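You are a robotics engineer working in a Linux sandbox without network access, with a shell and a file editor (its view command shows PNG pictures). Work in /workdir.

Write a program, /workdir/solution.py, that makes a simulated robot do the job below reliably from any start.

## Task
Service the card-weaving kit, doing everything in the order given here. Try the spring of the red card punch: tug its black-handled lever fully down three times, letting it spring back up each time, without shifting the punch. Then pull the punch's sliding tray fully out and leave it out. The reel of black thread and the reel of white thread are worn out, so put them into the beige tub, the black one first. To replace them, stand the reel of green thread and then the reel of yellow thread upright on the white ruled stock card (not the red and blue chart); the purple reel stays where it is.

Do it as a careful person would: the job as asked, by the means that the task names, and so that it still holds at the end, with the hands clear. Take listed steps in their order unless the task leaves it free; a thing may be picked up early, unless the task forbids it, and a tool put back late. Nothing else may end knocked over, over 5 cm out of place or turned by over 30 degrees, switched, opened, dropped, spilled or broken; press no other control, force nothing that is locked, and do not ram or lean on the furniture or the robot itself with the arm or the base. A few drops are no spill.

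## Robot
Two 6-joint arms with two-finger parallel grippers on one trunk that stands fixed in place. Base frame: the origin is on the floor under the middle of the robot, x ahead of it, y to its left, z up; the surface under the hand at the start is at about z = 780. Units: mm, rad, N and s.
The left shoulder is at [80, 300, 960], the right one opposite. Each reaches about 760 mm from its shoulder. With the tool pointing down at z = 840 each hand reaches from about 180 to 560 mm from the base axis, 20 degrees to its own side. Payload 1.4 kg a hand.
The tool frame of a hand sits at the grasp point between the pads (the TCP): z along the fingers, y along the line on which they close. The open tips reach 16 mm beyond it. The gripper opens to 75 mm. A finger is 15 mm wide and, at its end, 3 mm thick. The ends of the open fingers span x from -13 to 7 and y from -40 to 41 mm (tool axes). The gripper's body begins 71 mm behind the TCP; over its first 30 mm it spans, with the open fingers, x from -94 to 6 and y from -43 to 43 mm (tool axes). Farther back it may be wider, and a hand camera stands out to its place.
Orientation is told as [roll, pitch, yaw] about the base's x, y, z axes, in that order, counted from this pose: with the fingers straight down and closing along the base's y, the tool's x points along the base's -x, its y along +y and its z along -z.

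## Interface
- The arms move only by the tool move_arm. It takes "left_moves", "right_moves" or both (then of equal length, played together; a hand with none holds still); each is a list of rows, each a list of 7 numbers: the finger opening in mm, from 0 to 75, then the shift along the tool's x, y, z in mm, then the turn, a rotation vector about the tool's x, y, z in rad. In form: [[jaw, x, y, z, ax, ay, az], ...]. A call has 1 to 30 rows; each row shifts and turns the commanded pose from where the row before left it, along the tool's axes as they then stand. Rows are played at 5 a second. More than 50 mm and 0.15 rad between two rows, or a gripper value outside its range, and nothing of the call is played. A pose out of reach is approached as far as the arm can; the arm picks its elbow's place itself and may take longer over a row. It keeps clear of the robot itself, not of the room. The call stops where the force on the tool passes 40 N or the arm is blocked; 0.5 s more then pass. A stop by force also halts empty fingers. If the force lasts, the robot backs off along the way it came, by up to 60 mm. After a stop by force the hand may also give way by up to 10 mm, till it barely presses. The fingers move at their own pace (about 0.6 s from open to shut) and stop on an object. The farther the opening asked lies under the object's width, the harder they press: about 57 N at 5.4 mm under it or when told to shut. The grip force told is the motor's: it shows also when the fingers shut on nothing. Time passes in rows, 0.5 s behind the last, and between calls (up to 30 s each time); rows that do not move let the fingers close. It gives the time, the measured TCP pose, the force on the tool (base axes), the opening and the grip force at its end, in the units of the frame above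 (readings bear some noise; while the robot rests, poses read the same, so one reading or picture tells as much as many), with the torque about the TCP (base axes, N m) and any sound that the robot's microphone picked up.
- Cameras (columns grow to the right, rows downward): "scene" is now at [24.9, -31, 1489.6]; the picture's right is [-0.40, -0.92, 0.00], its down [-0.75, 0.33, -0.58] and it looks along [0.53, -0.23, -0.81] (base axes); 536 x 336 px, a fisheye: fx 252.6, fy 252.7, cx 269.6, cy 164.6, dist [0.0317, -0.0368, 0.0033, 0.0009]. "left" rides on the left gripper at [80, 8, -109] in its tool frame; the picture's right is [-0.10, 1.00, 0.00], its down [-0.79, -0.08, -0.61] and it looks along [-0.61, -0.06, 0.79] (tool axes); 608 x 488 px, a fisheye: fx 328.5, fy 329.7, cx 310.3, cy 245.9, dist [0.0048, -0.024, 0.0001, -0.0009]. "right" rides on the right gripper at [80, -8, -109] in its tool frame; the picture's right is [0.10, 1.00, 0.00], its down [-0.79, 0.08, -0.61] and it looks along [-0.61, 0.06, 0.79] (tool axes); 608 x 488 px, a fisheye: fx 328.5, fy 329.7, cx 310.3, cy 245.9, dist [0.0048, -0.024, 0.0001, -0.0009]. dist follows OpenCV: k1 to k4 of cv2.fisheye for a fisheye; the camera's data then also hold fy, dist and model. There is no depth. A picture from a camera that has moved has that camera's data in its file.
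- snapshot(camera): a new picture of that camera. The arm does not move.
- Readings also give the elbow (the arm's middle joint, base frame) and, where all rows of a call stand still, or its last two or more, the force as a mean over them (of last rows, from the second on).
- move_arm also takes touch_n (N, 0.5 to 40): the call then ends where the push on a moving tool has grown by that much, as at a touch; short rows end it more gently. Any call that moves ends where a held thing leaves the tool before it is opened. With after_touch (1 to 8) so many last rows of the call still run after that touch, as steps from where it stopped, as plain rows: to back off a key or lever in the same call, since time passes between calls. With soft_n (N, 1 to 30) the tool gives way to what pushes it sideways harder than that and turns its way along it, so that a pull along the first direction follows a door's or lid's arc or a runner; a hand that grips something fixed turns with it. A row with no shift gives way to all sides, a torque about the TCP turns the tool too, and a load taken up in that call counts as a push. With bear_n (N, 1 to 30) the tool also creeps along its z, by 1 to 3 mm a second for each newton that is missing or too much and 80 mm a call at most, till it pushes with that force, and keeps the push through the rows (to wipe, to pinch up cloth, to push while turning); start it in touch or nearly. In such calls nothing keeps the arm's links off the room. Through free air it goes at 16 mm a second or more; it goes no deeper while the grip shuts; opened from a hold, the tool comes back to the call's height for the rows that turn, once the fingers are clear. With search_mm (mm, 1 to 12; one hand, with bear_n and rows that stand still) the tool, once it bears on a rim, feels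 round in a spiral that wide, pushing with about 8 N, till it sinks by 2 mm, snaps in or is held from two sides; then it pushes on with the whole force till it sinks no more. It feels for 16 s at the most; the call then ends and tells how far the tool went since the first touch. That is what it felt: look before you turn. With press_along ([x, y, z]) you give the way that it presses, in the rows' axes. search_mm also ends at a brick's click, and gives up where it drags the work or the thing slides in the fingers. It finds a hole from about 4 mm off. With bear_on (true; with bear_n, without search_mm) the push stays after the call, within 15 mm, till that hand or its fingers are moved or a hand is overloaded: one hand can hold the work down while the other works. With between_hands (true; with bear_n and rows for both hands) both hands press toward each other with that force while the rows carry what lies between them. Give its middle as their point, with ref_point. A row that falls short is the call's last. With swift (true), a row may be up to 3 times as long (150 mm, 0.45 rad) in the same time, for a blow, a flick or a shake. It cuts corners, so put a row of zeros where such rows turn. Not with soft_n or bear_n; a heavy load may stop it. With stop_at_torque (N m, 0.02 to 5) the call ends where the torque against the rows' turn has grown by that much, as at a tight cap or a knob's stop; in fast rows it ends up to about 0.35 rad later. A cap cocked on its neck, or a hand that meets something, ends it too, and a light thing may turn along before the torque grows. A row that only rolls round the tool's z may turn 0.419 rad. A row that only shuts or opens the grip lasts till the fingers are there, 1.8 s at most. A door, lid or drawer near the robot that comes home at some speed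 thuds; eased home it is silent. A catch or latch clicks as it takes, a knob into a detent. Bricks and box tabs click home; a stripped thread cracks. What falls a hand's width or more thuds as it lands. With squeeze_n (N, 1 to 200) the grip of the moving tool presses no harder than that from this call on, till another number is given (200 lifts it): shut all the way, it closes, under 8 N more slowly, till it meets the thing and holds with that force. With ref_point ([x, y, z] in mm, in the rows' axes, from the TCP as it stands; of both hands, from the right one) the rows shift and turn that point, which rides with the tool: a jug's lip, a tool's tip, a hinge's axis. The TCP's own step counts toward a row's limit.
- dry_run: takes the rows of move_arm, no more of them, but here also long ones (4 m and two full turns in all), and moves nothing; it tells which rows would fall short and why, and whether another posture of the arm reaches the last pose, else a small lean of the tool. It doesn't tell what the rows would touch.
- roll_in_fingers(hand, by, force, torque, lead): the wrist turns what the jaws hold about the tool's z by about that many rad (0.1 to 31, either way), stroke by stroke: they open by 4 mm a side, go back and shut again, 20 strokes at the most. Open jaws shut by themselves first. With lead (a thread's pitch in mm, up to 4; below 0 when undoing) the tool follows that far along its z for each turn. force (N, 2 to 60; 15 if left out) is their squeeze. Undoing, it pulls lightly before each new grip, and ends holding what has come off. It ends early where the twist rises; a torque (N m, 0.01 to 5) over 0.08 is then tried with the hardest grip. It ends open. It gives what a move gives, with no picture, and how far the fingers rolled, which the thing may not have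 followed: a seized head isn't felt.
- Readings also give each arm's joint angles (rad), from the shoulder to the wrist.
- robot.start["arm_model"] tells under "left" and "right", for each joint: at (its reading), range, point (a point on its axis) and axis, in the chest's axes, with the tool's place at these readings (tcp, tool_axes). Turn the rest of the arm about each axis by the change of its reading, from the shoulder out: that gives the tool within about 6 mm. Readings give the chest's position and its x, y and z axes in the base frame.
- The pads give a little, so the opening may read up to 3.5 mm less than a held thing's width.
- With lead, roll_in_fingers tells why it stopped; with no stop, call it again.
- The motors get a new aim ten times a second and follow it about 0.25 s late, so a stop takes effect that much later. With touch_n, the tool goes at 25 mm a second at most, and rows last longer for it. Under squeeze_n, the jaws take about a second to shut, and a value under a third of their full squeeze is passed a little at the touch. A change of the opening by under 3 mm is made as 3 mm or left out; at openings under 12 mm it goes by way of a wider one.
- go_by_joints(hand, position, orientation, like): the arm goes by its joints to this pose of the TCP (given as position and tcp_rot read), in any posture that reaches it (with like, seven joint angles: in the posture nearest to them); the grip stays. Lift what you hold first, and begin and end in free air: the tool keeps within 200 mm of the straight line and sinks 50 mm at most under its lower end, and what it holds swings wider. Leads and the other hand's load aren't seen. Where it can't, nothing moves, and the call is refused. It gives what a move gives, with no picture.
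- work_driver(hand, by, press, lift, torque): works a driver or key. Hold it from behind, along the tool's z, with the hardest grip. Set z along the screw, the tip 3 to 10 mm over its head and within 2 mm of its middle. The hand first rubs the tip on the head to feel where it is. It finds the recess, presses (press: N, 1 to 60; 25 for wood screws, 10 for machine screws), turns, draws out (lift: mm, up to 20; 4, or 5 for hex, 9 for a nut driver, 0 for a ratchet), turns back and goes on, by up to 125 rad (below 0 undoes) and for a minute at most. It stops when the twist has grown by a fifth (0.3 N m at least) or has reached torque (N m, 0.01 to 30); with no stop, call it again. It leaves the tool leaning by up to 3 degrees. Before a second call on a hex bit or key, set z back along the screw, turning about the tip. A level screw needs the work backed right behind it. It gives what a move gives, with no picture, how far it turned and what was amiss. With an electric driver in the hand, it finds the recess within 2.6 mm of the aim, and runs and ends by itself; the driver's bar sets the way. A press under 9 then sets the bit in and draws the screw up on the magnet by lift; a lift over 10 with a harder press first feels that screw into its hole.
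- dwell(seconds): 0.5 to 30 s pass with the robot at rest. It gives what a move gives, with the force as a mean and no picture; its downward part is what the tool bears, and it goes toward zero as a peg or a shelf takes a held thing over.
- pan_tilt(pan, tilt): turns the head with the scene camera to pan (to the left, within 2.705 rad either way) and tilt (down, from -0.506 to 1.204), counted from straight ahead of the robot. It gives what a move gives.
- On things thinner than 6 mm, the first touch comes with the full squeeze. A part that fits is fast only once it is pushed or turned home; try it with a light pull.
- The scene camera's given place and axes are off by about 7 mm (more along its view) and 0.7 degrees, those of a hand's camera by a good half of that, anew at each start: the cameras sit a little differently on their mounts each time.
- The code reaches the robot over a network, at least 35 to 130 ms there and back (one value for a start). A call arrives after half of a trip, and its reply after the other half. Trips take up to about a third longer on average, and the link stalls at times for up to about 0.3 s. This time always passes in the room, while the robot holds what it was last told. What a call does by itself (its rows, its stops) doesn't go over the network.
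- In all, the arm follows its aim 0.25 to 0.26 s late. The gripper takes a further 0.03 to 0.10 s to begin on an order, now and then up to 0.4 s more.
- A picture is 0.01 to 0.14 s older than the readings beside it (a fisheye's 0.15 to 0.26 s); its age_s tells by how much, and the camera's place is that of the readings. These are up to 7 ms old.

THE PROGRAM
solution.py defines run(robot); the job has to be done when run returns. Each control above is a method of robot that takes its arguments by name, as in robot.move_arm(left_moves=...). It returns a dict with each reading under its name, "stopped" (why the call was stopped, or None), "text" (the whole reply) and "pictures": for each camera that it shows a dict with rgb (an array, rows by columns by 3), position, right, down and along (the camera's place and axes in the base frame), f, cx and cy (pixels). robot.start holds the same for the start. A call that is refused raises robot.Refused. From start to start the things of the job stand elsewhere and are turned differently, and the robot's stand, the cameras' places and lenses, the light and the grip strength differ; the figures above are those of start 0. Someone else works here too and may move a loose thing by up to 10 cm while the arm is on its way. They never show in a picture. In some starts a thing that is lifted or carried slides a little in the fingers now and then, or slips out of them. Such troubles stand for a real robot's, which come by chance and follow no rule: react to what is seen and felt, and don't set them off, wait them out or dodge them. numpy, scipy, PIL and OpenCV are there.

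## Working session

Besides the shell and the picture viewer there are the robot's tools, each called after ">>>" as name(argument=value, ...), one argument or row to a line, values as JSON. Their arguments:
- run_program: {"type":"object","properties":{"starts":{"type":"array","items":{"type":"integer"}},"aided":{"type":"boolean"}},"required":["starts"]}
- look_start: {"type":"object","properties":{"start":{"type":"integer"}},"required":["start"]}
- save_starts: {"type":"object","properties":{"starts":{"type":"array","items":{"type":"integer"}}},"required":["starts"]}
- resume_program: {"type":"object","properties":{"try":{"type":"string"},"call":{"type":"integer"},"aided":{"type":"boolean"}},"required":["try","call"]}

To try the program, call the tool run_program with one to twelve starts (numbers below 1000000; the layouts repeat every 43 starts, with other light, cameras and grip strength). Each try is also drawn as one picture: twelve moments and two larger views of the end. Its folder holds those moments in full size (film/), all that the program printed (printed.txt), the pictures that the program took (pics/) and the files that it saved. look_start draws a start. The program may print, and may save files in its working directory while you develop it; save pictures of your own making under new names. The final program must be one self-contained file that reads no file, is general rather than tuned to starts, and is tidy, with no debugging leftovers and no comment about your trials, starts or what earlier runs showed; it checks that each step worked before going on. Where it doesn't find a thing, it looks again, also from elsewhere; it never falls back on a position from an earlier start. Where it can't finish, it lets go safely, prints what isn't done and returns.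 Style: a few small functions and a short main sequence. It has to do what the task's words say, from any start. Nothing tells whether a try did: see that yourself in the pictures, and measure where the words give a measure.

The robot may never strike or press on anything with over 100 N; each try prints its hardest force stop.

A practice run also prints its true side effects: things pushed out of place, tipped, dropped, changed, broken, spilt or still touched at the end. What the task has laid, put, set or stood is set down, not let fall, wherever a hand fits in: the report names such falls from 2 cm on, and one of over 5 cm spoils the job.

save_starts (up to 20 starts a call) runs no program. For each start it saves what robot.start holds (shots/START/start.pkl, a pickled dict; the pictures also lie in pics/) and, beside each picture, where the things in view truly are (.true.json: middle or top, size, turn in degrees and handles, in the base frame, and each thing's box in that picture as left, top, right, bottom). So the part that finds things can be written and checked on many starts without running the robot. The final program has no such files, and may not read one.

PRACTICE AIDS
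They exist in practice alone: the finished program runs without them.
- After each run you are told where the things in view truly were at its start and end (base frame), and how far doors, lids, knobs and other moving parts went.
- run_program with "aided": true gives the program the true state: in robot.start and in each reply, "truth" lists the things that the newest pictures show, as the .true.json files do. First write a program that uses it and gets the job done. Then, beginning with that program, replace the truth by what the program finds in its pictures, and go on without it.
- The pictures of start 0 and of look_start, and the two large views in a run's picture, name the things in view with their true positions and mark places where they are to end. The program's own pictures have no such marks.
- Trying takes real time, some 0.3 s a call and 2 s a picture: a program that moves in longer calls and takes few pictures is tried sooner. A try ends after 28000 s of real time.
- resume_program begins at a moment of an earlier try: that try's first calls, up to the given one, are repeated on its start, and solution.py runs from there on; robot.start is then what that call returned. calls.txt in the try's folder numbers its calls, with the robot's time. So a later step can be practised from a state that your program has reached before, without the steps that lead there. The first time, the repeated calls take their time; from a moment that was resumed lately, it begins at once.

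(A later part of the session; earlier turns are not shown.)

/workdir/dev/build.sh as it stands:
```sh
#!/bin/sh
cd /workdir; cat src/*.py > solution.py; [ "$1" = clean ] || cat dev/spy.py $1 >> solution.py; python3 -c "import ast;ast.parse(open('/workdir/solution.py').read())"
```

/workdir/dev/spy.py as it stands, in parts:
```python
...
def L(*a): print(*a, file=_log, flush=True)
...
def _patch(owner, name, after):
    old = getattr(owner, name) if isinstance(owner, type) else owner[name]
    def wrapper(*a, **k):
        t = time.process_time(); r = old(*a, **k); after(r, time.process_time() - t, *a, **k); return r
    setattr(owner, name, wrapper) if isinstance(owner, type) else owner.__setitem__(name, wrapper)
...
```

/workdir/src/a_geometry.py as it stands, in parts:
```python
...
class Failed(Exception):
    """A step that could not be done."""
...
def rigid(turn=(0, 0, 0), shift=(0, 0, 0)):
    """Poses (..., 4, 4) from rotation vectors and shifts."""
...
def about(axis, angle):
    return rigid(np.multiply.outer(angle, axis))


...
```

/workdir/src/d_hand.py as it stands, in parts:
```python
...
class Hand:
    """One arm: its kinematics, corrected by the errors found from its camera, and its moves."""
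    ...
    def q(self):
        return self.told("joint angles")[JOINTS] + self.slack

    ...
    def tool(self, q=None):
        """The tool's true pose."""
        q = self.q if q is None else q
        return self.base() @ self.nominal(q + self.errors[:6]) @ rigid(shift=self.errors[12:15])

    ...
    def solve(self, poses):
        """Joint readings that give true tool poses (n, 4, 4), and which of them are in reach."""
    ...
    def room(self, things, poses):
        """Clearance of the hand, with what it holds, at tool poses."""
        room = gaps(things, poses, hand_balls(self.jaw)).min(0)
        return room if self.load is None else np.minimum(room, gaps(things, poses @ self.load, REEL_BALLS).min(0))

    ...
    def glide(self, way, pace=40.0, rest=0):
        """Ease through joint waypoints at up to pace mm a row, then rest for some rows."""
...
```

>>> run_program(
  starts=[86,87,90,98,99],
)

```text
start 86: the program ran to its end; ended at 639 s after 370 calls; force stops 0; side effects: none; picture: runs/061_start86/film.png
truly, at the start (base frame, mm): card punch lever middle [667.0, 60.0, 932.0], turned to -0.0 degrees (shut 0.0, open 36.0); card punch tray middle [659.0, 60.0, 801.0], slid to 0.0 (shut 0.0, open 120.0); thread spool middle [590.0, -154.0, 805.0], turned -90.0 degrees; waste tub middle [609.0, -359.0, 828.0], turned -3.0 degrees; thread spool middle [590.0, -186.0, 805.0], turned -90.0 degrees; thread spool middle [414.0, -112.0, 801.0], turned -168.0 degrees; pasteboard stock card middle [479.0, -236.0, 780.0], turned -92.0 degrees; thread spool middle [387.0, -155.0, 801.0], turned -90.0 degrees; ink pad middle [470.0, 450.0, 788.0], turned -90.0 degrees; thread spool middle [480.0, -470.0, 801.0], turned -90.0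 degrees; sponge middle [600.0, 300.0, 796.0]; bead dish middle [590.0, -170.0, 796.0], turned -90.0 degrees; rubber stamp middle [630.0, 470.0, 819.0], turned -90.0 degrees; threading chart middle [733.0, -280.0, 780.0], its own corners [[677.0, -190.0, 780.0], [671.0, -365.0, 780.0], [789.0, -370.0, 780.0], [795.0, -194.0, 780.0]], 100% lying open; green card blank middle [740.0, 375.0, 780.0], turned -95.0 degrees; card punch middle [630.0, 60.0, 827.0], turned -90.0 degrees
truly, at the end (base frame, mm): card punch lever middle [667.0, 60.0, 932.0], turned to -0.0 degrees (shut 0.0, open 36.0); card punch tray middle [539.0, 60.0, 801.0], slid to 120.0 (shut 0.0, open 120.0); thread spool middle [635.0, -375.0, 805.0], turned 152.0 degrees; waste tub middle [609.0, -359.0, 828.0], turned -3.0 degrees; thread spool middle [623.0, -334.0, 805.0], turned 176.0 degrees; thread spool middle [481.0, -206.0, 802.0], turned 172.0 degrees; pasteboard stock card middle [479.0, -236.0, 780.0], turned -92.0 degrees; thread spool middle [479.0, -266.0, 802.0], turned -110.0 degrees; ink pad middle [470.0, 450.0, 788.0], turned -90.0 degrees; thread spool middle [480.0, -470.0, 801.0], turned -90.0 degrees; sponge middle [600.0, 300.0, 796.0]; rubber stamp middle [630.0, 470.0, 819.0], turned -90.0 degrees; bead dish middle [589.0, -170.0, 796.0], turned -89.0 degrees
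truly, parts that move: card punch lever turns from 0 (shut) to 36 (open) degrees: -0 at the start, -0 to 29.4 on the way, -0 at the end; card punch tray slides from 0 (shut) to 120 (open) mm: 0 at the start, 0 to 120 on the way, 120 at the end; card punch ram slides from 0 (shut) to 10 (open) mm: -0 at the start, -0 to 8 on the way, -0 at the end; bead box lid turns from 0 (shut) to 170 (open) degrees: -0 at the start, -0 to -0 on the way, -0 at the end
calls 370 pictures 53 cpu 75 MB 522

start 87: the program ran to its end; ended at 664 s after 370 calls; force stops 0; side effects: none; picture: runs/061_start87/film.png
truly, at the start (base frame, mm): card punch lever middle [617.0, 210.0, 932.0], turned to -0.0 degrees (shut 0.0, open 36.0); card punch tray middle [609.0, 210.0, 801.0], slid to 0.0 (shut 0.0, open 120.0); thread spool middle [540.0, -4.0, 805.0], turned -90.0 degrees; waste tub middle [533.0, -165.0, 828.0], turned 112.0 degrees; thread spool middle [540.0, -36.0, 805.0], turned -90.0 degrees; thread spool middle [343.0, -11.0, 801.0], turned 29.0 degrees; pasteboard stock card middle [400.0, -10.0, 780.0], turned -90.0 degrees; thread spool middle [356.0, -104.0, 801.0], turned 165.0 degrees; thread spool middle [430.0, -320.0, 801.0], turned -90.0 degrees; sponge middle [550.0, 450.0, 796.0]; card punch middle [580.0, 210.0, 827.0], turned -90.0 degrees; card punch ram middle [679.0, 210.0, 839.0], slid to -0.0 (shut 0.0, open 10.0); ink pad middle [420.0, 600.0, 788.0], turned -90.0 degrees; bead dish middle [540.0, -20.0, 796.0], turned -90.0 degrees; bead box lid middle [721.0, -327.0, 805.0], turned to -0.0 degrees (shut 0.0, open 170.0); red bead box middle [721.0, -330.0, 792.0], turned -91.0 degrees
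truly, at the end (base frame, mm): card punch lever middle [617.0, 210.0, 932.0], turned to -0.0 degrees (shut 0.0, open 36.0); card punch tray middle [489.0, 210.0, 801.0], slid to 120.0 (shut 0.0, open 120.0); thread spool middle [558.0, -176.0, 805.0], turned 153.0 degrees; waste tub middle [533.0, -165.0, 828.0], turned 112.0 degrees; thread spool middle [401.0, -40.0, 802.0], turned 19.0 degrees; pasteboard stock card middle [400.0, -10.0, 780.0], turned -90.0 degrees; thread spool middle [400.0, 22.0, 802.0], turned 175.0 degrees; thread spool middle [430.0, -320.0, 801.0], turned -90.0 degrees; ink pad middle [420.0, 600.0, 788.0], turned -90.0 degrees; sponge middle [550.0, 450.0, 796.0]; blue card blank middle [510.0, 210.0, 800.0], turned -90.0 degrees; rubber stamp middle [580.0, 620.0, 819.0], turned -90.0 degrees; card punch middle [580.0, 210.0, 827.0], turned -90.0 degrees
truly, parts that move: card punch lever turns from 0 (shut) to 36 (open) degrees: -0 at the start, -0 to 29.4 on the way, -0 at the end; card punch tray slides from 0 (shut) to 120 (open) mm: 0 at the start, 0 to 120 on the way, 120 at the end; card punch ram slides from 0 (shut) to 10 (open) mm: -0 at the start, -0 to 8 on the way, -0 at the end; bead box lid turns from 0 (shut) to 170 (open) degrees: -0 at the start, -0 to -0 on the way, -0 at the end
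calls 370 pictures 54 cpu 78 MB 506

start 90: the program ran to its end; ended at 632 s after 374 calls; force stops 0; side effects: none; picture: runs/061_start90/film.png
truly, at the start (base frame, mm): card punch lever middle [585.0, -500.0, 932.0], turned to -0.0 degrees (shut 0.0, open 36.0); card punch tray middle [579.0, -494.0, 801.0], slid to 0.0 (shut 0.0, open 120.0); thread spool middle [379.0, -597.0, 805.0], turned -135.0 degrees; waste tub middle [204.0, -813.0, 828.0], turned -147.0 degrees; thread spool middle [356.0, -619.0, 805.0], turned -135.0 degrees; thread spool middle [330.0, -453.0, 801.0], turned -13.0 degrees; pasteboard stock card middle [269.0, -540.0, 780.0], turned 63.0 degrees; thread spool middle [109.0, -642.0, 801.0], turned 150.0 degrees; thread spool middle [78.0, -742.0, 801.0], turned -135.0 degrees; bead dish middle [368.0, -608.0, 796.0], turned -135.0 degrees; threading chart middle [391.0, -787.0, 780.0], its own corners [[415.0, -683.0, 780.0], [287.0, -803.0, 780.0], [367.0, -890.0, 780.0], [496.0, -770.0, 780.0]], 100% lying open; lace bobbin bag middle [528.0, -716.0, 789.0], turned -135.0 degrees; weaving card middle [438.0, -904.0, 789.0], turned -128.0 degrees; weaving card middle [439.0, -903.0, 788.0], turned -128.0 degrees; weaving card middle [439.0, -907.0, 782.0], turned -126.0 degrees; drop spindle middle [600.0, -771.0, 796.0], turned -58.0 degrees
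truly, at the end (base frame, mm): card punch lever middle [585.0, -500.0, 932.0], turned to -0.0 degrees (shut 0.0, open 36.0); card punch tray middle [494.0, -409.0, 801.0], slid to 120.0 (shut 0.0, open 120.0); waste tub middle [203.0, -811.0, 828.0], turned -147.0 degrees; thread spool middle [283.0, -515.0, 802.0], turned -31.0 degrees; pasteboard stock card middle [269.0, -540.0, 780.0], turned 63.0 degrees; thread spool middle [258.0, -566.0, 802.0], turned 180.0 degrees; blue card blank middle [509.0, -424.0, 800.0], turned -135.0 degrees; bead dish middle [367.0, -608.0, 796.0], turned -135.0 degrees; card punch middle [559.0, -474.0, 827.0], turned -135.0 degrees; card punch ram middle [629.0, -544.0, 839.0], slid to -0.0 (shut 0.0, open 10.0); thread spool middle [78.0, -742.0, 801.0], turned -135.0 degrees; lace bobbin bag middle [528.0, -716.0, 789.0], turned -135.0 degrees; threading chart middle [391.0, -787.0, 780.0], its own corners [[415.0, -683.0, 780.0], [287.0, -803.0, 780.0], [367.0, -890.0, 780.0], [496.0, -770.0, 780.0]], 100% lying open
truly, parts that move: card punch lever turns from 0 (shut) to 36 (open) degrees: -0 at the start, -0 to 29.4 on the way, -0 at the end; card punch tray slides from 0 (shut) to 120 (open) mm: 0 at the start, 0 to 120 on the way, 120 at the end; bead box lid turns from 0 (shut) to 170 (open) degrees: -0 at the start, -0 to -0 on the way, -0 at the end; card punch ram slides from 0 (shut) to 10 (open) mm: -0 at the start, -0 to 8 on the way, -0 at the end
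calls 374 pictures 56 cpu 76 MB 431

start 98: the program ran to its end; ended at 698 s after 393 calls; force stops 0; side effects: none; picture: runs/061_start98/film.png
truly, at the start (base frame, mm): card punch lever middle [717.0, 60.0, 932.0], turned to -0.0 degrees (shut 0.0, open 36.0); card punch tray middle [709.0, 60.0, 801.0], slid to 0.0 (shut 0.0, open 120.0); thread spool middle [640.0, -154.0, 805.0], turned -90.0 degrees; waste tub middle [683.0, -414.0, 828.0], turned 5.0 degrees; thread spool middle [640.0, -186.0, 805.0], turned -90.0 degrees; thread spool middle [511.0, -62.0, 801.0], turned 154.0 degrees; pasteboard stock card middle [528.0, -170.0, 780.0], turned -103.0 degrees; thread spool middle [452.0, -411.0, 801.0], turned 153.0 degrees; ink pad middle [520.0, 450.0, 788.0], turned -90.0 degrees; thread spool middle [530.0, -470.0, 801.0], turned -90.0 degrees; sponge middle [650.0, 300.0, 796.0]; bead dish middle [640.0, -170.0, 796.0], turned -90.0 degrees; rubber stamp middle [680.0, 470.0, 819.0], turned -90.0 degrees; threading chart middle [783.0, -280.0, 780.0], its own corners [[727.0, -190.0, 780.0], [721.0, -365.0, 780.0], [839.0, -370.0, 780.0], [845.0, -194.0, 780.0]], 100% lying open; green card blank middle [790.0, 375.0, 780.0], turned -95.0 degrees; card punch middle [680.0, 60.0, 827.0], turned -90.0 degrees
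truly, at the end (base frame, mm): card punch lever middle [717.0, 60.0, 932.0], turned to -0.0 degrees (shut 0.0, open 36.0); card punch tray middle [589.0, 60.0, 801.0], slid to 120.0 (shut 0.0, open 120.0); thread spool middle [709.0, -434.0, 805.0], turned 168.0 degrees; waste tub middle [683.0, -414.0, 828.0], turned 5.0 degrees; thread spool middle [520.0, -201.0, 802.0], turned 131.0 degrees; pasteboard stock card middle [528.0, -170.0, 780.0], turned -103.0 degrees; thread spool middle [536.0, -141.0, 802.0], turned -167.0 degrees; ink pad middle [520.0, 450.0, 788.0], turned -90.0 degrees; thread spool middle [530.0, -470.0, 801.0], turned -90.0 degrees; sponge middle [650.0, 300.0, 796.0]; rubber stamp middle [680.0, 470.0, 819.0], turned -90.0 degrees
truly, parts that move: card punch lever turns from 0 (shut) to 36 (open) degrees: -0 at the start, -0 to 29.4 on the way, -0 at the end; card punch tray slides from 0 (shut) to 120 (open) mm: 0 at the start, 0 to 120 on the way, 120 at the end; bead box lid turns from 0 (shut) to 170 (open) degrees: -0 at the start, -0 to -0 on the way, -0 at the end; card punch ram slides from 0 (shut) to 10 (open) mm: -0 at the start, -0 to 8 on the way, -0 at the end
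calls 393 pictures 54 cpu 85 MB 488

start 99: the program ran to its end; ended at 663 s after 372 calls; force stops 0; side effects: none; picture: runs/061_start99/film.png
truly, at the start (base frame, mm): card punch lever middle [717.0, 60.0, 932.0], turned to -0.0 degrees (shut 0.0, open 36.0); card punch tray middle [709.0, 60.0, 801.0], slid to 0.0 (shut 0.0, open 120.0); thread spool middle [640.0, -154.0, 805.0], turned -90.0 degrees; waste tub middle [673.0, -371.0, 828.0], turned -16.0 degrees; thread spool middle [640.0, -186.0, 805.0], turned -90.0 degrees; thread spool middle [603.0, -67.0, 801.0], turned 89.0 degrees; pasteboard stock card middle [489.0, -103.0, 780.0], turned -178.0 degrees; thread spool middle [487.0, -415.0, 801.0], turned -141.0 degrees; ink pad middle [520.0, 450.0, 788.0], turned -90.0 degrees; thread spool middle [530.0, -470.0, 801.0], turned -90.0 degrees; sponge middle [650.0, 300.0, 796.0]; bead dish middle [640.0, -170.0, 796.0], turned -90.0 degrees; rubber stamp middle [680.0, 470.0, 819.0], turned -90.0 degrees; threading chart middle [783.0, -280.0, 780.0], its own corners [[727.0, -190.0, 780.0], [721.0, -365.0, 780.0], [839.0, -370.0, 780.0], [845.0, -194.0, 780.0]], 100% lying open; green card blank middle [790.0, 375.0, 780.0], turned -95.0 degrees; card punch middle [680.0, 60.0, 827.0], turned -90.0 degrees
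truly, at the end (base frame, mm): card punch lever middle [717.0, 60.0, 932.0], turned to -0.0 degrees (shut 0.0, open 36.0); card punch tray middle [589.0, 60.0, 801.0], slid to 120.0 (shut 0.0, open 120.0); thread spool middle [695.0, -390.0, 806.0], turned 164.0 degrees; waste tub middle [674.0, -371.0, 828.0], turned -16.0 degrees; thread spool middle [470.0, -100.0, 802.0], turned 99.0 degrees; pasteboard stock card middle [489.0, -103.0, 780.0], turned -178.0 degrees; thread spool middle [518.0, -100.0, 802.0], turned -101.0 degrees; ink pad middle [520.0, 450.0, 788.0], turned -90.0 degrees; thread spool middle [530.0, -470.0, 801.0], turned -90.0 degrees; sponge middle [650.0, 300.0, 796.0]; rubber stamp middle [680.0, 470.0, 819.0], turned -90.0 degrees
truly, parts that move: card punch lever turns from 0 (shut) to 36 (open) degrees: -0 at the start, -0 to 29.4 on the way, -0 at the end; card punch tray slides from 0 (shut) to 120 (open) mm: 0 at the start, 0 to 120 on the way, 120 at the end; bead box lid turns from 0 (shut) to 170 (open) degrees: -0 at the start, -0 to -0 on the way, -0 at the end; card punch ram slides from 0 (shut) to 10 (open) mm: -0 at the start, -0 to 8 on the way, -0 at the end
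calls 372 pictures 53 cpu 75 MB 517
```

```bash
cd /workdir; grep -c AMISS runs/061*/log.txt; grep -h "AMISS\|heard" runs/06*/log.txt | cut -c1-160 | head -20; cat dev/slips.py; python3 dev/slips.py runs/05[0-5]* 2>&1 | tail -30 | cut -c1-200
```

```text
runs/061_start86/log.txt:0
runs/061_start87/log.txt:0
runs/061_start90/log.txt:1
runs/061_start98/log.txt:0
runs/061_start99/log.txt:0
   AMISS green
import sys,re,numpy as np
for f in sys.argv[1:]:
    groups=[];prev=-9
    for l in open(f+'/log.txt'):
        m=re.search(r'^#(\d+).* w(\S+) g(\S+).* in hand \[(.*?)\] tilt (\S+)/(\d+)',l)
        if m:
            if int(m[1])>prev+6: groups.append([])
            prev=int(m[1]); groups[-1].append([*map(float,m[4].split()),float(m[5])-float(m[6]),float(m[2])])
    print(f[5:],' '.join(str(np.round(np.ptp(g,axis=0)).astype(int)) for g in groups))
050_start52 [111  80  93  52  44] [136  41  92  44  45]
050_start53 [126  58  38  19  44] [ 82 101  74  58  44] [80  4 16 49 44] [3 7 7 6 0] [90  4 29 47 44]
050_start57 [124  49  16  30  44] [ 84  10 141  78  44] [37  4 60 52 44]
050_start58 [ 76  79 109  14  44]
050_start59 [142  44  20  34  44] [71 15 99 19 44] [57 33 59 35 44] [2 4 2 1 0] [84  4 22 48 44]
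051_start60 [2 4 2 3 0] [2 6 3 1 0] [3 3 2 1 0]
051_start61 [10  2  9  1  0] [4 4 4 0 0] [2 4 1 1 0] [2 2 4 0 0]
051_start62 [6 2 1 2 0] [4 2 2 1 0] [3 3 3 2 0] [5 4 2 0 0]
051_start63 [4 2 2 1 0] [4 6 1 1 0] [1 3 2 0 0] [2 4 2 0 0]
051_start64 [7 2 3 1 0] [2 4 2 2 0] [5 3 2 1 0] [4 1 1 1 0]
052_start52 [110  43  92  54  44] [115  22  42   3  44] [120  14 180  40  44]
052_start53 [132  60  39  19  44] [109  36  64 156  44] [106  49  29  45  44] [4 4 2 2 0] [19 53 51 41 44] [1 4 2 1 0]
052_start57 [123  75  22  36  44] [ 33  18 114  12  44] [25 20 64 49 44] [4 4 2 8 0] [102   2  41  44  44] [0 0 0 0 0]
052_start59 [119  69  37  29  43] [ 60  34 104  59  44] [53 26 62 32 44] [1 5 2 3 0] [21 20 56 51 44]
052_start65 [95 88 77 51 44] [99 22 97 12 44] [69  5 23 49 44] [13 10  5  3  0] [16 45 62 49 44] [  2   8   1 175   0] [20  9  4 20  0]
Traceback (most recent call last):
  File "/workdir/dev/slips.py", line 4, in <module>
    for l in open(f+'/log.txt'):
             ~~~~^^^^^^^^^^^^^^
FileNotFoundError: [Errno 2] No such file or directory: 'runs/053_start65/log.txt'
```

```bash
cd /workdir; grep "in hand" runs/051_start61/log.txt | head -16 | sed 's/move_reel>//' | cut -c1-200; python3 dev/slips.py $(ls -d runs/04* runs/054* runs/055* | while read d; do [ -f $d/log.txt ] && echo $d; done) | cut -c1-160 | awk 'NF>1' | tail -32; grep -B12 -A12 AMISS runs/061_start90/log.txt | cut -c1-150
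```

```text
#78 134s _run>pick>steer r n6 [ 631.2 -145.3  830.4] y55 t25 l-15 F[ 8.2  2.7 -0.2] w26.2 g16.4 MOVED bead dish [-2. -3.  0.] in hand [0.7 0.5 1.5] tilt 2/1 foot 785
#79 136s _run>pick>steer r n7 [ 623.7 -157.3  863. ] y56 t25 l-15 F[ 6.8  2.1 -0.6] w26.2 g16.4 in hand [3.6 0.1 0.9] tilt 2/1 foot 817
#80 139s _run>pick>steer r n6 [ 623.2 -159.9  876.4] y56 t25 l-16 F[14.1  3.4  0.5] w26.2 g16.1 in hand [ 3.  -0.1  0.7] tilt 2/0 foot 831
#83 146s _run>travel r n21 [ 488.5 -115.4  844.3] y-28 t66 l-0 F[ 1.2 -0.4  2. ] w26.2 g16.3 in hand [-6.4 -1.2  9.3] tilt 44/43 foot 807
#84 148s _run>steer r n5 [ 488.5 -118.   839.6] y-28 t66 l-0 F[ 1.   0.6 -0.7] w26.2 g16.4 in hand [-5.8  0.6  8.4] tilt 44/43 foot 802
#107 192s _run>pick>steer r n6 [ 622.3 -118.   828.1] y32 t39 l1 F[-1.7  0.8 -1.8] w27.0 g16.4 in hand [ 0.9 -0.   1.1] tilt 2/2 foot 787
#108 194s _run>pick>steer r n7 [ 622.1 -123.9  858.1] y33 t40 l0 F[6.4 3.2 0. ] w27.0 g16.1 in hand [-0.9  2.   1.7] tilt 1/1 foot 820
#109 196s _run>pick>steer r n6 [ 611.9 -130.9  874.4] y33 t40 l0 F[ 2.4 -0.3 -0.8] w27.0 g16.1 in hand [ 0.6 -0.2  0.6] tilt 1/1 foot 835
#112 204s _run>travel r n23 [ 472.3 -297.9  843.4] y-24 t66 l-0 F[1.  0.4 2.4] w27.0 g16.2 in hand [-2.5 -2.2  4.4] tilt 26/26 foot 804
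#113 205s _run>steer r n5 [ 471.9 -302.4  841.3] y-25 t66 l-0 F[1.  0.7 1.5] w27.0 g16.4 in hand [-2.8 -1.4  4.5] tilt 26/26 foot 802
#132 242s _run>pick>steer r n6 [431.2   5.4 821.1] y0 t14 l0 F[-1.1 -1.5 -2.4] w25.9 g16.0 in hand [ 0.1 -0.   0.2] tilt 2/1 foot 788
#133 244s _run>pick>steer r n7 [429.7   5.8 842.1] y0 t14 l0 F[ 0.6 -0.1 -2.4] w25.9 g16.3 in hand [ 0.2 -2.1  1.2] tilt 1/1 foot 809
#134 246s _run>pick>steer r n7 [430.3   8.7 867.7] y0 t16 l0 F[ 3.7  2.4 -1. ] w25.9 g16.1 in hand [ 0.7  1.2 -0.2] tilt 0/0 foot 835
#137 253s _run>travel r n21 [450.5 -82.8 833.5] y-55 t65 l-1 F[ 0.7 -1.3 -3.1] w25.9 g16.4 in hand [-1.1  0.4  0.6] tilt 50/50 foot 806
#138 254s _run>steer r n5 [451.2 -83.8 841.5] y-55 t66 l-0 F[ 2.2  3.3 -1.7] w25.9 g16.0 in hand [-1.7  1.5 -0. ] tilt 51/51 foot 815
#157 290s _run>pick>steer r n6 [ 527.7 -230.7  816.4] y2 t13 l0 F[ 2.6  0.2 -2.8] w25.9 g16.4 in hand [ 0.1 -0.   0.6] tilt 2/2 foot 784
041_start12 [5 8 4 2 0] [4 6 4 1 0] [2 2 2 1 0] [2 2 2 1 0]
041_start20 [ 3  8  2 11  0] [2 5 3 1 0] [4 4 2 3 0] [2 3 3 7 0]
044_start19 [3 3 3 2 0] [2 4 4 1 0] [2 2 1 0 0] [2 2 1 1 0]
044_start20 [11  6  5 12  0] [3 3 2 1 0] [3 4 2 1 0] [2 3 3 2 0]
044_start4 [5 4 2 1 0] [4 3 2 1 0] [2 3 2 0 0] [2 2 1 0 0]
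047_start44 [4 4 3 1 0] [3 2 2 2 0] [2 3 2 1 0] [2 4 2 1 0]
047_start46 [3 8 3 1 0] [2 5 3 2 0] [2 3 1 1 0] [1 2 1 1 0]
047_start50 [6 3 3 2 0] [5 5 3 1 0] [1 3 2 2 0] [3 2 2 2 0]
048_start43 [7 9 2 2 0] [8 3 2 0 0] [1 5 2 0 0] [1 4 1 1 0]
048_start45 [5 7 4 3 0] [5 5 2 5 0] [3 6 3 2 0] [2 3 1 1 0]
048_start48 [4 3 3 7 0] [6 7 4 1 0] [4 3 1 2 0] [2 2 1 2 0]
048_start49 [6 5 4 2 0] [ 8  4  3 11  0] [2 2 2 1 0] [3 2 2 2 0]
048_start51 [6 8 1 1 0] [3 4 2 1 0] [2 2 2 3 0] [2 3 2 1 0]
049_start52 [72 54 92 80 40]
049_start53 [74 84 85 55 40]
049_start54 [43 22 43  2 40] [6 7 4 1 0] [20 10 60  1 40] [3 3 2 1 0] [ 3 28 55  1 40] [15  2 52  1 40]
049_start56 [35 14 48  2 40] [7 5 4 2 0] [74 36 88  8 40] [32  3 49  2 40] [2 4 2 1 0] [14  2 51  0 40]
049_start57 [94 46 69 70 40]
054_start64 [12  5  6 11  0] [2 4 3 2 0] [2 3 2 2 0] [2 3 1 2 0]
054_start66 [4 5 2 7 0] [6 4 4 3 0] [2 3 2 2 0] [1 2 1 1 0]
054_start67 [ 7 11  4  8  0] [5 3 4 2 0] [3 4 2 3 0] [2 2 3 1 0]
054_start68 [9 8 4 2 0] [5 6 3 2 0] [3 4 3 2 0] [1 2 2 1 0]
054_start69 [5 3 2 1 0] [6 6 2 1 0] [2 4 3 2 0] [2 3 1 5 0]
   fit card v1 n1 [ 268.2 -541.2  780. ] yaw63 up1.00 s0.92 moved [0.6 0.2 0. ] 0.1s
   fit known green v1 n1 [ 328.4 -453.5  801.5] yaw0 up1.00 s0.81 moved [ 0.6 -0.1  0. ] 0.1s
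   plan_pick ['green', 'card'] right [ 321.7 -447.2  865.7] y-1 t15 l0 .. [ 324.7 -451.4  813.7] y-0 t15 l0 .. [ 324.7 -451.4  813.7] y-0 t15 l0 0.5s
#280 480s move_reel>pick>approach>travel r n5 [ 322.2 -449.2  870.4] y-1 t16 l0 F[-0.6 -1.6  2.9] w74.9 g0.0
#281 483s move_reel>pick>approach>grip r n5 [ 321.3 -448.7  867.5] y-1 t15 l0 F[-1.8  0.1  0.2] w45.6 g0.1
#282 484s move_reel>pick>approach>steer r n5 [ 322.7 -447.3  867. ] y-1 t15 l-0 F[-1.7  0.4  0.9] w45.6 g0.0
#284 picture 41 right move_reel>pick>approach>refresh>look>view
   view 38 ties 6 0.9s
   fit card v1 n1 [ 267.9 -541.4  780. ] yaw63 up1.00 s0.95 moved [ 0.3 -0.1  0. ] 0.0s
   fit dish v1 n1 [ 365.2 -607.8  780. ] yaw0 up1.00 s0.67 moved [-2.3  2.1  0. ] 0.1s
   fit known green v1 n1 [ 320.  -458.1  801.5] yaw0 up1.00 s0.29 moved [-8.4 -4.5  0. ] 0.1s
   fit green v1 n4290 [ 389.5 -398.4  801.5] yaw0 up1.00 s0.85 moved [61.1 55.1  0. ] 0.1s
   AMISS green
#285 488s move_reel>pick>approach>inspect>view_point>travel r n5 [ 291.4 -431.7  964.6] y-1 t10 l-0 F[-4.8  1.9 -2.6] w45.6 g0.0
#287 picture 42 right move_reel>pick>approach>inspect>refresh>look>view
   view 39 ties 6 1.0s
   fit card v1 n1 [ 267.9 -540.6  780. ] yaw63 up1.00 s0.92 moved [0.3 0.7 0. ] 0.1s
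   fit dish v1 n1 [ 364.9 -608.2  780. ] yaw0 up1.00 s0.74 moved [-2.6  1.7  0. ] 0.1s
   fit known green v1 n1 [ 329.7 -464.8  801.5] yaw0 up1.00 s0.32 moved [  1.3 -11.3   0. ] 0.1s
   fit green v1 n4290 [ 388.4 -398.4  801.5] yaw0 up1.00 s0.75 moved [60.  55.2  0. ] 0.1s
   plan_pick ['green', 'card'] right [ 380.8 -393.2  865.7] y-4 t15 l0 .. [ 384.4 -396.9  813.7] y-3 t15 l0 .. [ 384.4 -396.9  813.7] y-3 t15 l0 0.5s
#288 493s move_reel>pick>approach>travel r n7 [ 382.1 -394.   869. ] y-4 t16 l0 F[-5.2  0.8 -1. ] w45.6 g0.1
#289 495s move_reel>pick>approach>grip r n5 [ 381.6 -395.3  868.7] y-4 t15 l0 F[-1.9  0.2  1.7] w45.6 g0.0
#290 496s move_reel>pick>approach>steer r n5 [ 381.3 -393.3  867. ] y-4 t15 l0 F[ 0.3 -0.3  1.4] w45.6 g0.0
#292 picture 43 right move_reel>pick>approach>refresh>look>view
```

```bash
cd /workdir; cat > tmp/drop2.py <<'E'
_S['marks']=1; _play0=Hand.play; _dice=[]; _todo={}
def _drop(self, path, **o):
    if not _dice:
        _dice.append(np.random.default_rng(int(abs(_S['start']['right_position'][0]*1000+_S['start']['left_position'][1]*77)))); d=_dice[0]
        for pair in (['black','white'],['green','yellow']):
            a,b=d.permutation(pair); _todo[str(a)]=['drop',int(d.choice([2,3,4,4,4,4,6]))]; _todo[str(b)]=['slide',4]
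    d=_dice[0]
    if self.held and not o:
        job=_todo[self.held]; job[1]-=1
        if job[1]==0 and job[0]=='slide':
            s,a=d.uniform(3,10),d.uniform(-0.25,0.25); L('== SLIDE',self.held,s,a)
            up=self.tool()[2,:3]*(1,0,1); self.load=about(Y,a)@rigid(shift=s*up)@self.load
        elif job[1]==0:
            k=int(d.integers(1,len(path)+1)); L('== DROP',self.held,k,len(path))
            _play0(self,path[:k])
            if self.held in ('green','yellow') and d.random()<0.6:
                p=self.tool(); opts=np.array([rigid(shift=12*Z)@p@about(a,s) for a,s in ((Y,-0.6),(X,0.6),(X,-0.6))]); q,ok=self.solve(opts)
                ok&=self.room(_S['bench'].things,opts)>8
                if ok.any(): self.glide([q[d.choice(np.flatnonzero(ok))]],20)
            self.jaw=34; _play0(self,[self.aim]*3); self.jaw=0; _play0(self,[self.aim]*4)
            raise Failed('emulated slip of '+self.held)
    _play0(self,path,**o)
Hand.play=_drop
_patch(Bench,'peer',lambda r,t,b,n: L(f"   peer {n} {r}"))
E
dev/build.sh tmp/drop2.py
```

```text
(no output)
```

>>> run_program(
  starts=[100,101,102,103],
  aided=true,
)

```text
start 100: the program ran to its end; ended at 766 s after 407 calls; force stops 0; side effects: none; picture: runs/062_start100/film.png
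truly, at the start (base frame, mm): card punch lever middle [667.0, 60.0, 932.0], turned to -0.0 degrees (shut 0.0, open 36.0); card punch tray middle [659.0, 60.0, 801.0], slid to 0.0 (shut 0.0, open 120.0); thread spool middle [590.0, -154.0, 805.0], turned -90.0 degrees; waste tub middle [616.0, -337.0, 828.0], turned 150.0 degrees; thread spool middle [590.0, -186.0, 805.0], turned -90.0 degrees; thread spool middle [425.0, 32.0, 801.0], turned -35.0 degrees; pasteboard stock card middle [462.0, -88.0, 780.0], turned 111.0 degrees; thread spool middle [385.0, -252.0, 801.0], turned 103.0 degrees; ink pad middle [470.0, 450.0, 788.0], turned -90.0 degrees; thread spool middle [480.0, -470.0, 801.0], turned -90.0 degrees; sponge middle [600.0, 300.0, 796.0]; bead dish middle [590.0, -170.0, 796.0], turned -90.0 degrees; rubber stamp middle [630.0, 470.0, 819.0], turned -90.0 degrees; threading chart middle [733.0, -280.0, 780.0], its own corners [[677.0, -190.0, 780.0], [671.0, -365.0, 780.0], [789.0, -370.0, 780.0], [795.0, -194.0, 780.0]], 100% lying open; green card blank middle [740.0, 375.0, 780.0], turned -95.0 degrees; card punch middle [630.0, 60.0, 827.0], turned -90.0 degrees
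truly, at the end (base frame, mm): card punch lever middle [667.0, 60.0, 932.0], turned to -0.0 degrees (shut 0.0, open 36.0); card punch tray middle [539.0, 60.0, 801.0], slid to 120.0 (shut 0.0, open 120.0); waste tub middle [617.0, -337.0, 828.0], turned 150.0 degrees; thread spool middle [452.0, -61.0, 802.0], turned 49.0 degrees; pasteboard stock card middle [462.0, -88.0, 780.0], turned 111.0 degrees; thread spool middle [471.0, -114.0, 802.0], turned 113.0 degrees; ink pad middle [470.0, 450.0, 788.0], turned -90.0 degrees; thread spool middle [480.0, -470.0, 801.0], turned -90.0 degrees; sponge middle [600.0, 300.0, 796.0]; rubber stamp middle [630.0, 470.0, 819.0], turned -90.0 degrees; bead dish middle [590.0, -170.0, 796.0], turned -90.0 degrees
truly, parts that move: card punch lever turns from 0 (shut) to 36 (open) degrees: -0 at the start, -0 to 29.4 on the way, -0 at the end; card punch tray slides from 0 (shut) to 120 (open) mm: 0 at the start, 0 to 120 on the way, 120 at the end; card punch ram slides from 0 (shut) to 10 (open) mm: -0 at the start, -0 to 8 on the way, -0 at the end; bead box lid turns from 0 (shut) to 170 (open) degrees: -0 at the start, -0 to -0 on the way, -0 at the end
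emulated slip of black
emulated slip of green
calls 407 pictures 61 cpu 103 MB 548

start 101: the program ran to its end; ended at 740 s after 399 calls; force stops 0; side effects: none; picture: runs/062_start101/film.png
truly, at the start (base frame, mm): card punch lever middle [617.0, 110.0, 932.0], turned to -0.0 degrees (shut 0.0, open 36.0); card punch tray middle [609.0, 110.0, 801.0], slid to 0.0 (shut 0.0, open 120.0); thread spool middle [540.0, -104.0, 805.0], turned -90.0 degrees; waste tub middle [609.0, -263.0, 828.0], turned -91.0 degrees; thread spool middle [540.0, -136.0, 805.0], turned -90.0 degrees; thread spool middle [381.0, 61.0, 801.0], turned 105.0 degrees; pasteboard stock card middle [378.0, -50.0, 780.0], turned 29.0 degrees; thread spool middle [409.0, -194.0, 801.0], turned 108.0 degrees; thread spool middle [430.0, -420.0, 801.0], turned -90.0 degrees; sponge middle [550.0, 350.0, 796.0]; ink pad middle [420.0, 500.0, 788.0], turned -90.0 degrees; bead dish middle [540.0, -120.0, 796.0], turned -90.0 degrees; rubber stamp middle [580.0, 520.0, 819.0], turned -90.0 degrees; card punch middle [580.0, 110.0, 827.0], turned -90.0 degrees; threading chart middle [683.0, -230.0, 780.0], its own corners [[627.0, -140.0, 780.0], [621.0, -315.0, 780.0], [739.0, -320.0, 780.0], [745.0, -144.0, 780.0]], 100% lying open; green card blank middle [690.0, 425.0, 780.0], turned -95.0 degrees
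truly, at the end (base frame, mm): card punch lever middle [617.0, 110.0, 932.0], turned to -0.0 degrees (shut 0.0, open 36.0); card punch tray middle [489.0, 110.0, 801.0], slid to 120.0 (shut 0.0, open 120.0); waste tub middle [618.0, -265.0, 828.0], turned -95.0 degrees; thread spool middle [637.0, -284.0, 806.0], turned 149.0 degrees; thread spool middle [350.0, -64.0, 802.0], turned 96.0 degrees; pasteboard stock card middle [378.0, -50.0, 780.0], turned 29.0 degrees; thread spool middle [402.0, -35.0, 802.0], turned 129.0 degrees; thread spool middle [430.0, -420.0, 801.0], turned -90.0 degrees; ink pad middle [420.0, 500.0, 788.0], turned -90.0 degrees; sponge middle [550.0, 350.0, 796.0]; rubber stamp middle [580.0, 520.0, 819.0], turned -90.0 degrees; blue card blank middle [510.0, 110.0, 800.0], turned -90.0 degrees; bead dish middle [539.0, -121.0, 796.0], turned -91.0 degrees
truly, parts that move: card punch lever turns from 0 (shut) to 36 (open) degrees: -0 at the start, -0 to 29.4 on the way, -0 at the end; card punch tray slides from 0 (shut) to 120 (open) mm: 0 at the start, 0 to 120 on the way, 120 at the end; card punch ram slides from 0 (shut) to 10 (open) mm: -0 at the start, -0 to 8 on the way, -0 at the end; bead box lid turns from 0 (shut) to 170 (open) degrees: -0 at the start, -0 to -0 on the way, -0 at the end
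emulated slip of black
emulated slip of green
calls 399 pictures 58 cpu 89 MB 525

start 102: the program ran to its end; ended at 544 s after 309 calls; force stops 0; side effects: none; picture: runs/062_start102/film.png
truly, at the start (base frame, mm): card punch lever middle [717.0, 110.0, 932.0], turned to -0.0 degrees (shut 0.0, open 36.0); card punch tray middle [709.0, 110.0, 801.0], slid to 0.0 (shut 0.0, open 120.0); thread spool middle [640.0, -104.0, 805.0], turned -90.0 degrees; waste tub middle [586.0, -320.0, 828.0], turned -99.0 degrees; thread spool middle [640.0, -136.0, 805.0], turned -90.0 degrees; thread spool middle [579.0, 2.0, 801.0], turned -180.0 degrees; pasteboard stock card middle [510.0, -154.0, 780.0], turned -13.0 degrees; thread spool middle [470.0, -283.0, 801.0], turned 165.0 degrees; thread spool middle [530.0, -420.0, 801.0], turned -90.0 degrees; ink pad middle [520.0, 500.0, 788.0], turned -90.0 degrees; sponge middle [650.0, 350.0, 796.0]; bead dish middle [640.0, -120.0, 796.0], turned -90.0 degrees; rubber stamp middle [680.0, 520.0, 819.0], turned -90.0 degrees; card punch middle [680.0, 110.0, 827.0], turned -90.0 degrees; threading chart middle [783.0, -230.0, 780.0], its own corners [[727.0, -140.0, 780.0], [721.0, -315.0, 780.0], [839.0, -320.0, 780.0], [845.0, -144.0, 780.0]], 100% lying open; green card blank middle [790.0, 425.0, 780.0], turned -95.0 degrees
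truly, at the end (base frame, mm): card punch lever middle [717.0, 110.0, 932.0], turned to -0.0 degrees (shut 0.0, open 36.0); card punch tray middle [589.0, 110.0, 801.0], slid to 120.0 (shut 0.0, open 120.0); thread spool middle [649.0, -116.0, 798.0], turned -115.0 degrees; waste tub middle [586.0, -320.0, 828.0], turned -99.0 degrees; thread spool middle [640.0, -136.0, 805.0], turned -89.0 degrees; thread spool middle [579.0, 2.0, 801.0], turned -180.0 degrees; pasteboard stock card middle [510.0, -154.0, 780.0], turned -13.0 degrees; thread spool middle [470.0, -283.0, 801.0], turned 165.0 degrees; thread spool middle [530.0, -420.0, 801.0], turned -90.0 degrees; ink pad middle [520.0, 500.0, 788.0], turned -90.0 degrees; sponge middle [650.0, 350.0, 796.0]; rubber stamp middle [680.0, 520.0, 819.0], turned -90.0 degrees
truly, parts that move: card punch lever turns from 0 (shut) to 36 (open) degrees: -0 at the start, -0 to 29.4 on the way, -0 at the end; card punch tray slides from 0 (shut) to 120 (open) mm: 0 at the start, 0 to 120 on the way, 120 at the end; card punch ram slides from 0 (shut) to 10 (open) mm: -0 at the start, -0 to 8 on the way, -0 at the end; bead box lid turns from 0 (shut) to 170 (open) degrees: -0 at the start, -0 to -0 on the way, -0 at the end
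emulated slip of black
no way to grip the black reel
no way to grip the black reel
no way to grip the black reel
no way to grip the black reel
no way to grip the black reel
Stopped: no way to grip the black reel. Not done: the black reel into the tub, the white reel into the tub, the green reel onto the card, the yellow reel onto the card, seeing that the green reel still stands there.
calls 309 pictures 47 cpu 69 MB 452

start 103: the program ran to its end; ended at 1343 s after 662 calls; force stops 0; side effects: reel green tipped; reel green on the floor; reel green was dropped, not set down; picture: runs/062_start103/film.png
truly, at the start (base frame, mm): card punch lever middle [667.0, 260.0, 932.0], turned to -0.0 degrees (shut 0.0, open 36.0); card punch tray middle [659.0, 260.0, 801.0], slid to 0.0 (shut 0.0, open 120.0); thread spool middle [590.0, 46.0, 805.0], turned -90.0 degrees; waste tub middle [597.0, -177.0, 828.0], turned -99.0 degrees; thread spool middle [590.0, 14.0, 805.0], turned -90.0 degrees; thread spool middle [408.0, 256.0, 801.0], turned -8.0 degrees; pasteboard stock card middle [432.0, 65.0, 780.0], turned -74.0 degrees; thread spool middle [495.0, -175.0, 801.0], turned 8.0 degrees; thread spool middle [480.0, -270.0, 801.0], turned -90.0 degrees; card punch middle [630.0, 260.0, 827.0], turned -90.0 degrees; sponge middle [600.0, 500.0, 796.0]; card punch ram middle [729.0, 260.0, 839.0], slid to -0.0 (shut 0.0, open 10.0); bead dish middle [590.0, 30.0, 796.0], turned -90.0 degrees; ink pad middle [470.0, 650.0, 788.0], turned -90.0 degrees; bead box lid middle [771.0, -277.0, 805.0], turned to -0.0 degrees (shut 0.0, open 170.0); red bead box middle [771.0, -280.0, 792.0], turned -91.0 degrees
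truly, at the end (base frame, mm): card punch lever middle [667.0, 260.0, 932.0], turned to -0.0 degrees (shut 0.0, open 36.0); card punch tray middle [539.0, 260.0, 801.0], slid to 120.0 (shut 0.0, open 120.0); waste tub middle [602.0, -170.0, 828.0], turned -101.0 degrees; thread spool middle [614.0, -139.0, 805.0], turned -94.0 degrees; thread spool middle [110.0, 304.0, 14.0], turned -127.0 degrees; pasteboard stock card middle [432.0, 65.0, 780.0], turned -74.0 degrees; thread spool middle [495.0, -175.0, 801.0], turned 8.0 degrees; thread spool middle [480.0, -270.0, 801.0], turned -90.0 degrees; blue card blank middle [560.0, 260.0, 800.0], turned -90.0 degrees; ink pad middle [470.0, 650.0, 788.0], turned -90.0 degrees; sponge middle [600.0, 500.0, 796.0]; card punch middle [630.0, 260.0, 827.0], turned -90.0 degrees
truly, parts that move: card punch lever turns from 0 (shut) to 36 (open) degrees: -0 at the start, -0 to 29.4 on the way, -0 at the end; card punch tray slides from 0 (shut) to 120 (open) mm: 0 at the start, 0 to 120 on the way, 120 at the end; card punch ram slides from 0 (shut) to 10 (open) mm: -0 at the start, -0 to 8 on the way, -0 at the end; bead box lid turns from 0 (shut) to 170 (open) degrees: -0 at the start, -0 to -0 on the way, -0 at the end; bead scale tare button slides from 0 (shut) to 2 (open) mm: -0 at the start, -0 to -0 on the way, -0 at the end
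emulated slip of black
emulated slip of green
the green reel is nowhere to be seen
the green reel is nowhere to be seen
no way to grip the green reel
no way to grip the green reel
no way to grip the green reel
Stopped: no way to grip the green reel. Not done: the green reel onto the card, the yellow reel onto the card, seeing that the green reel still stands there.
calls 662 pictures 141 cpu 369 MB 927
```

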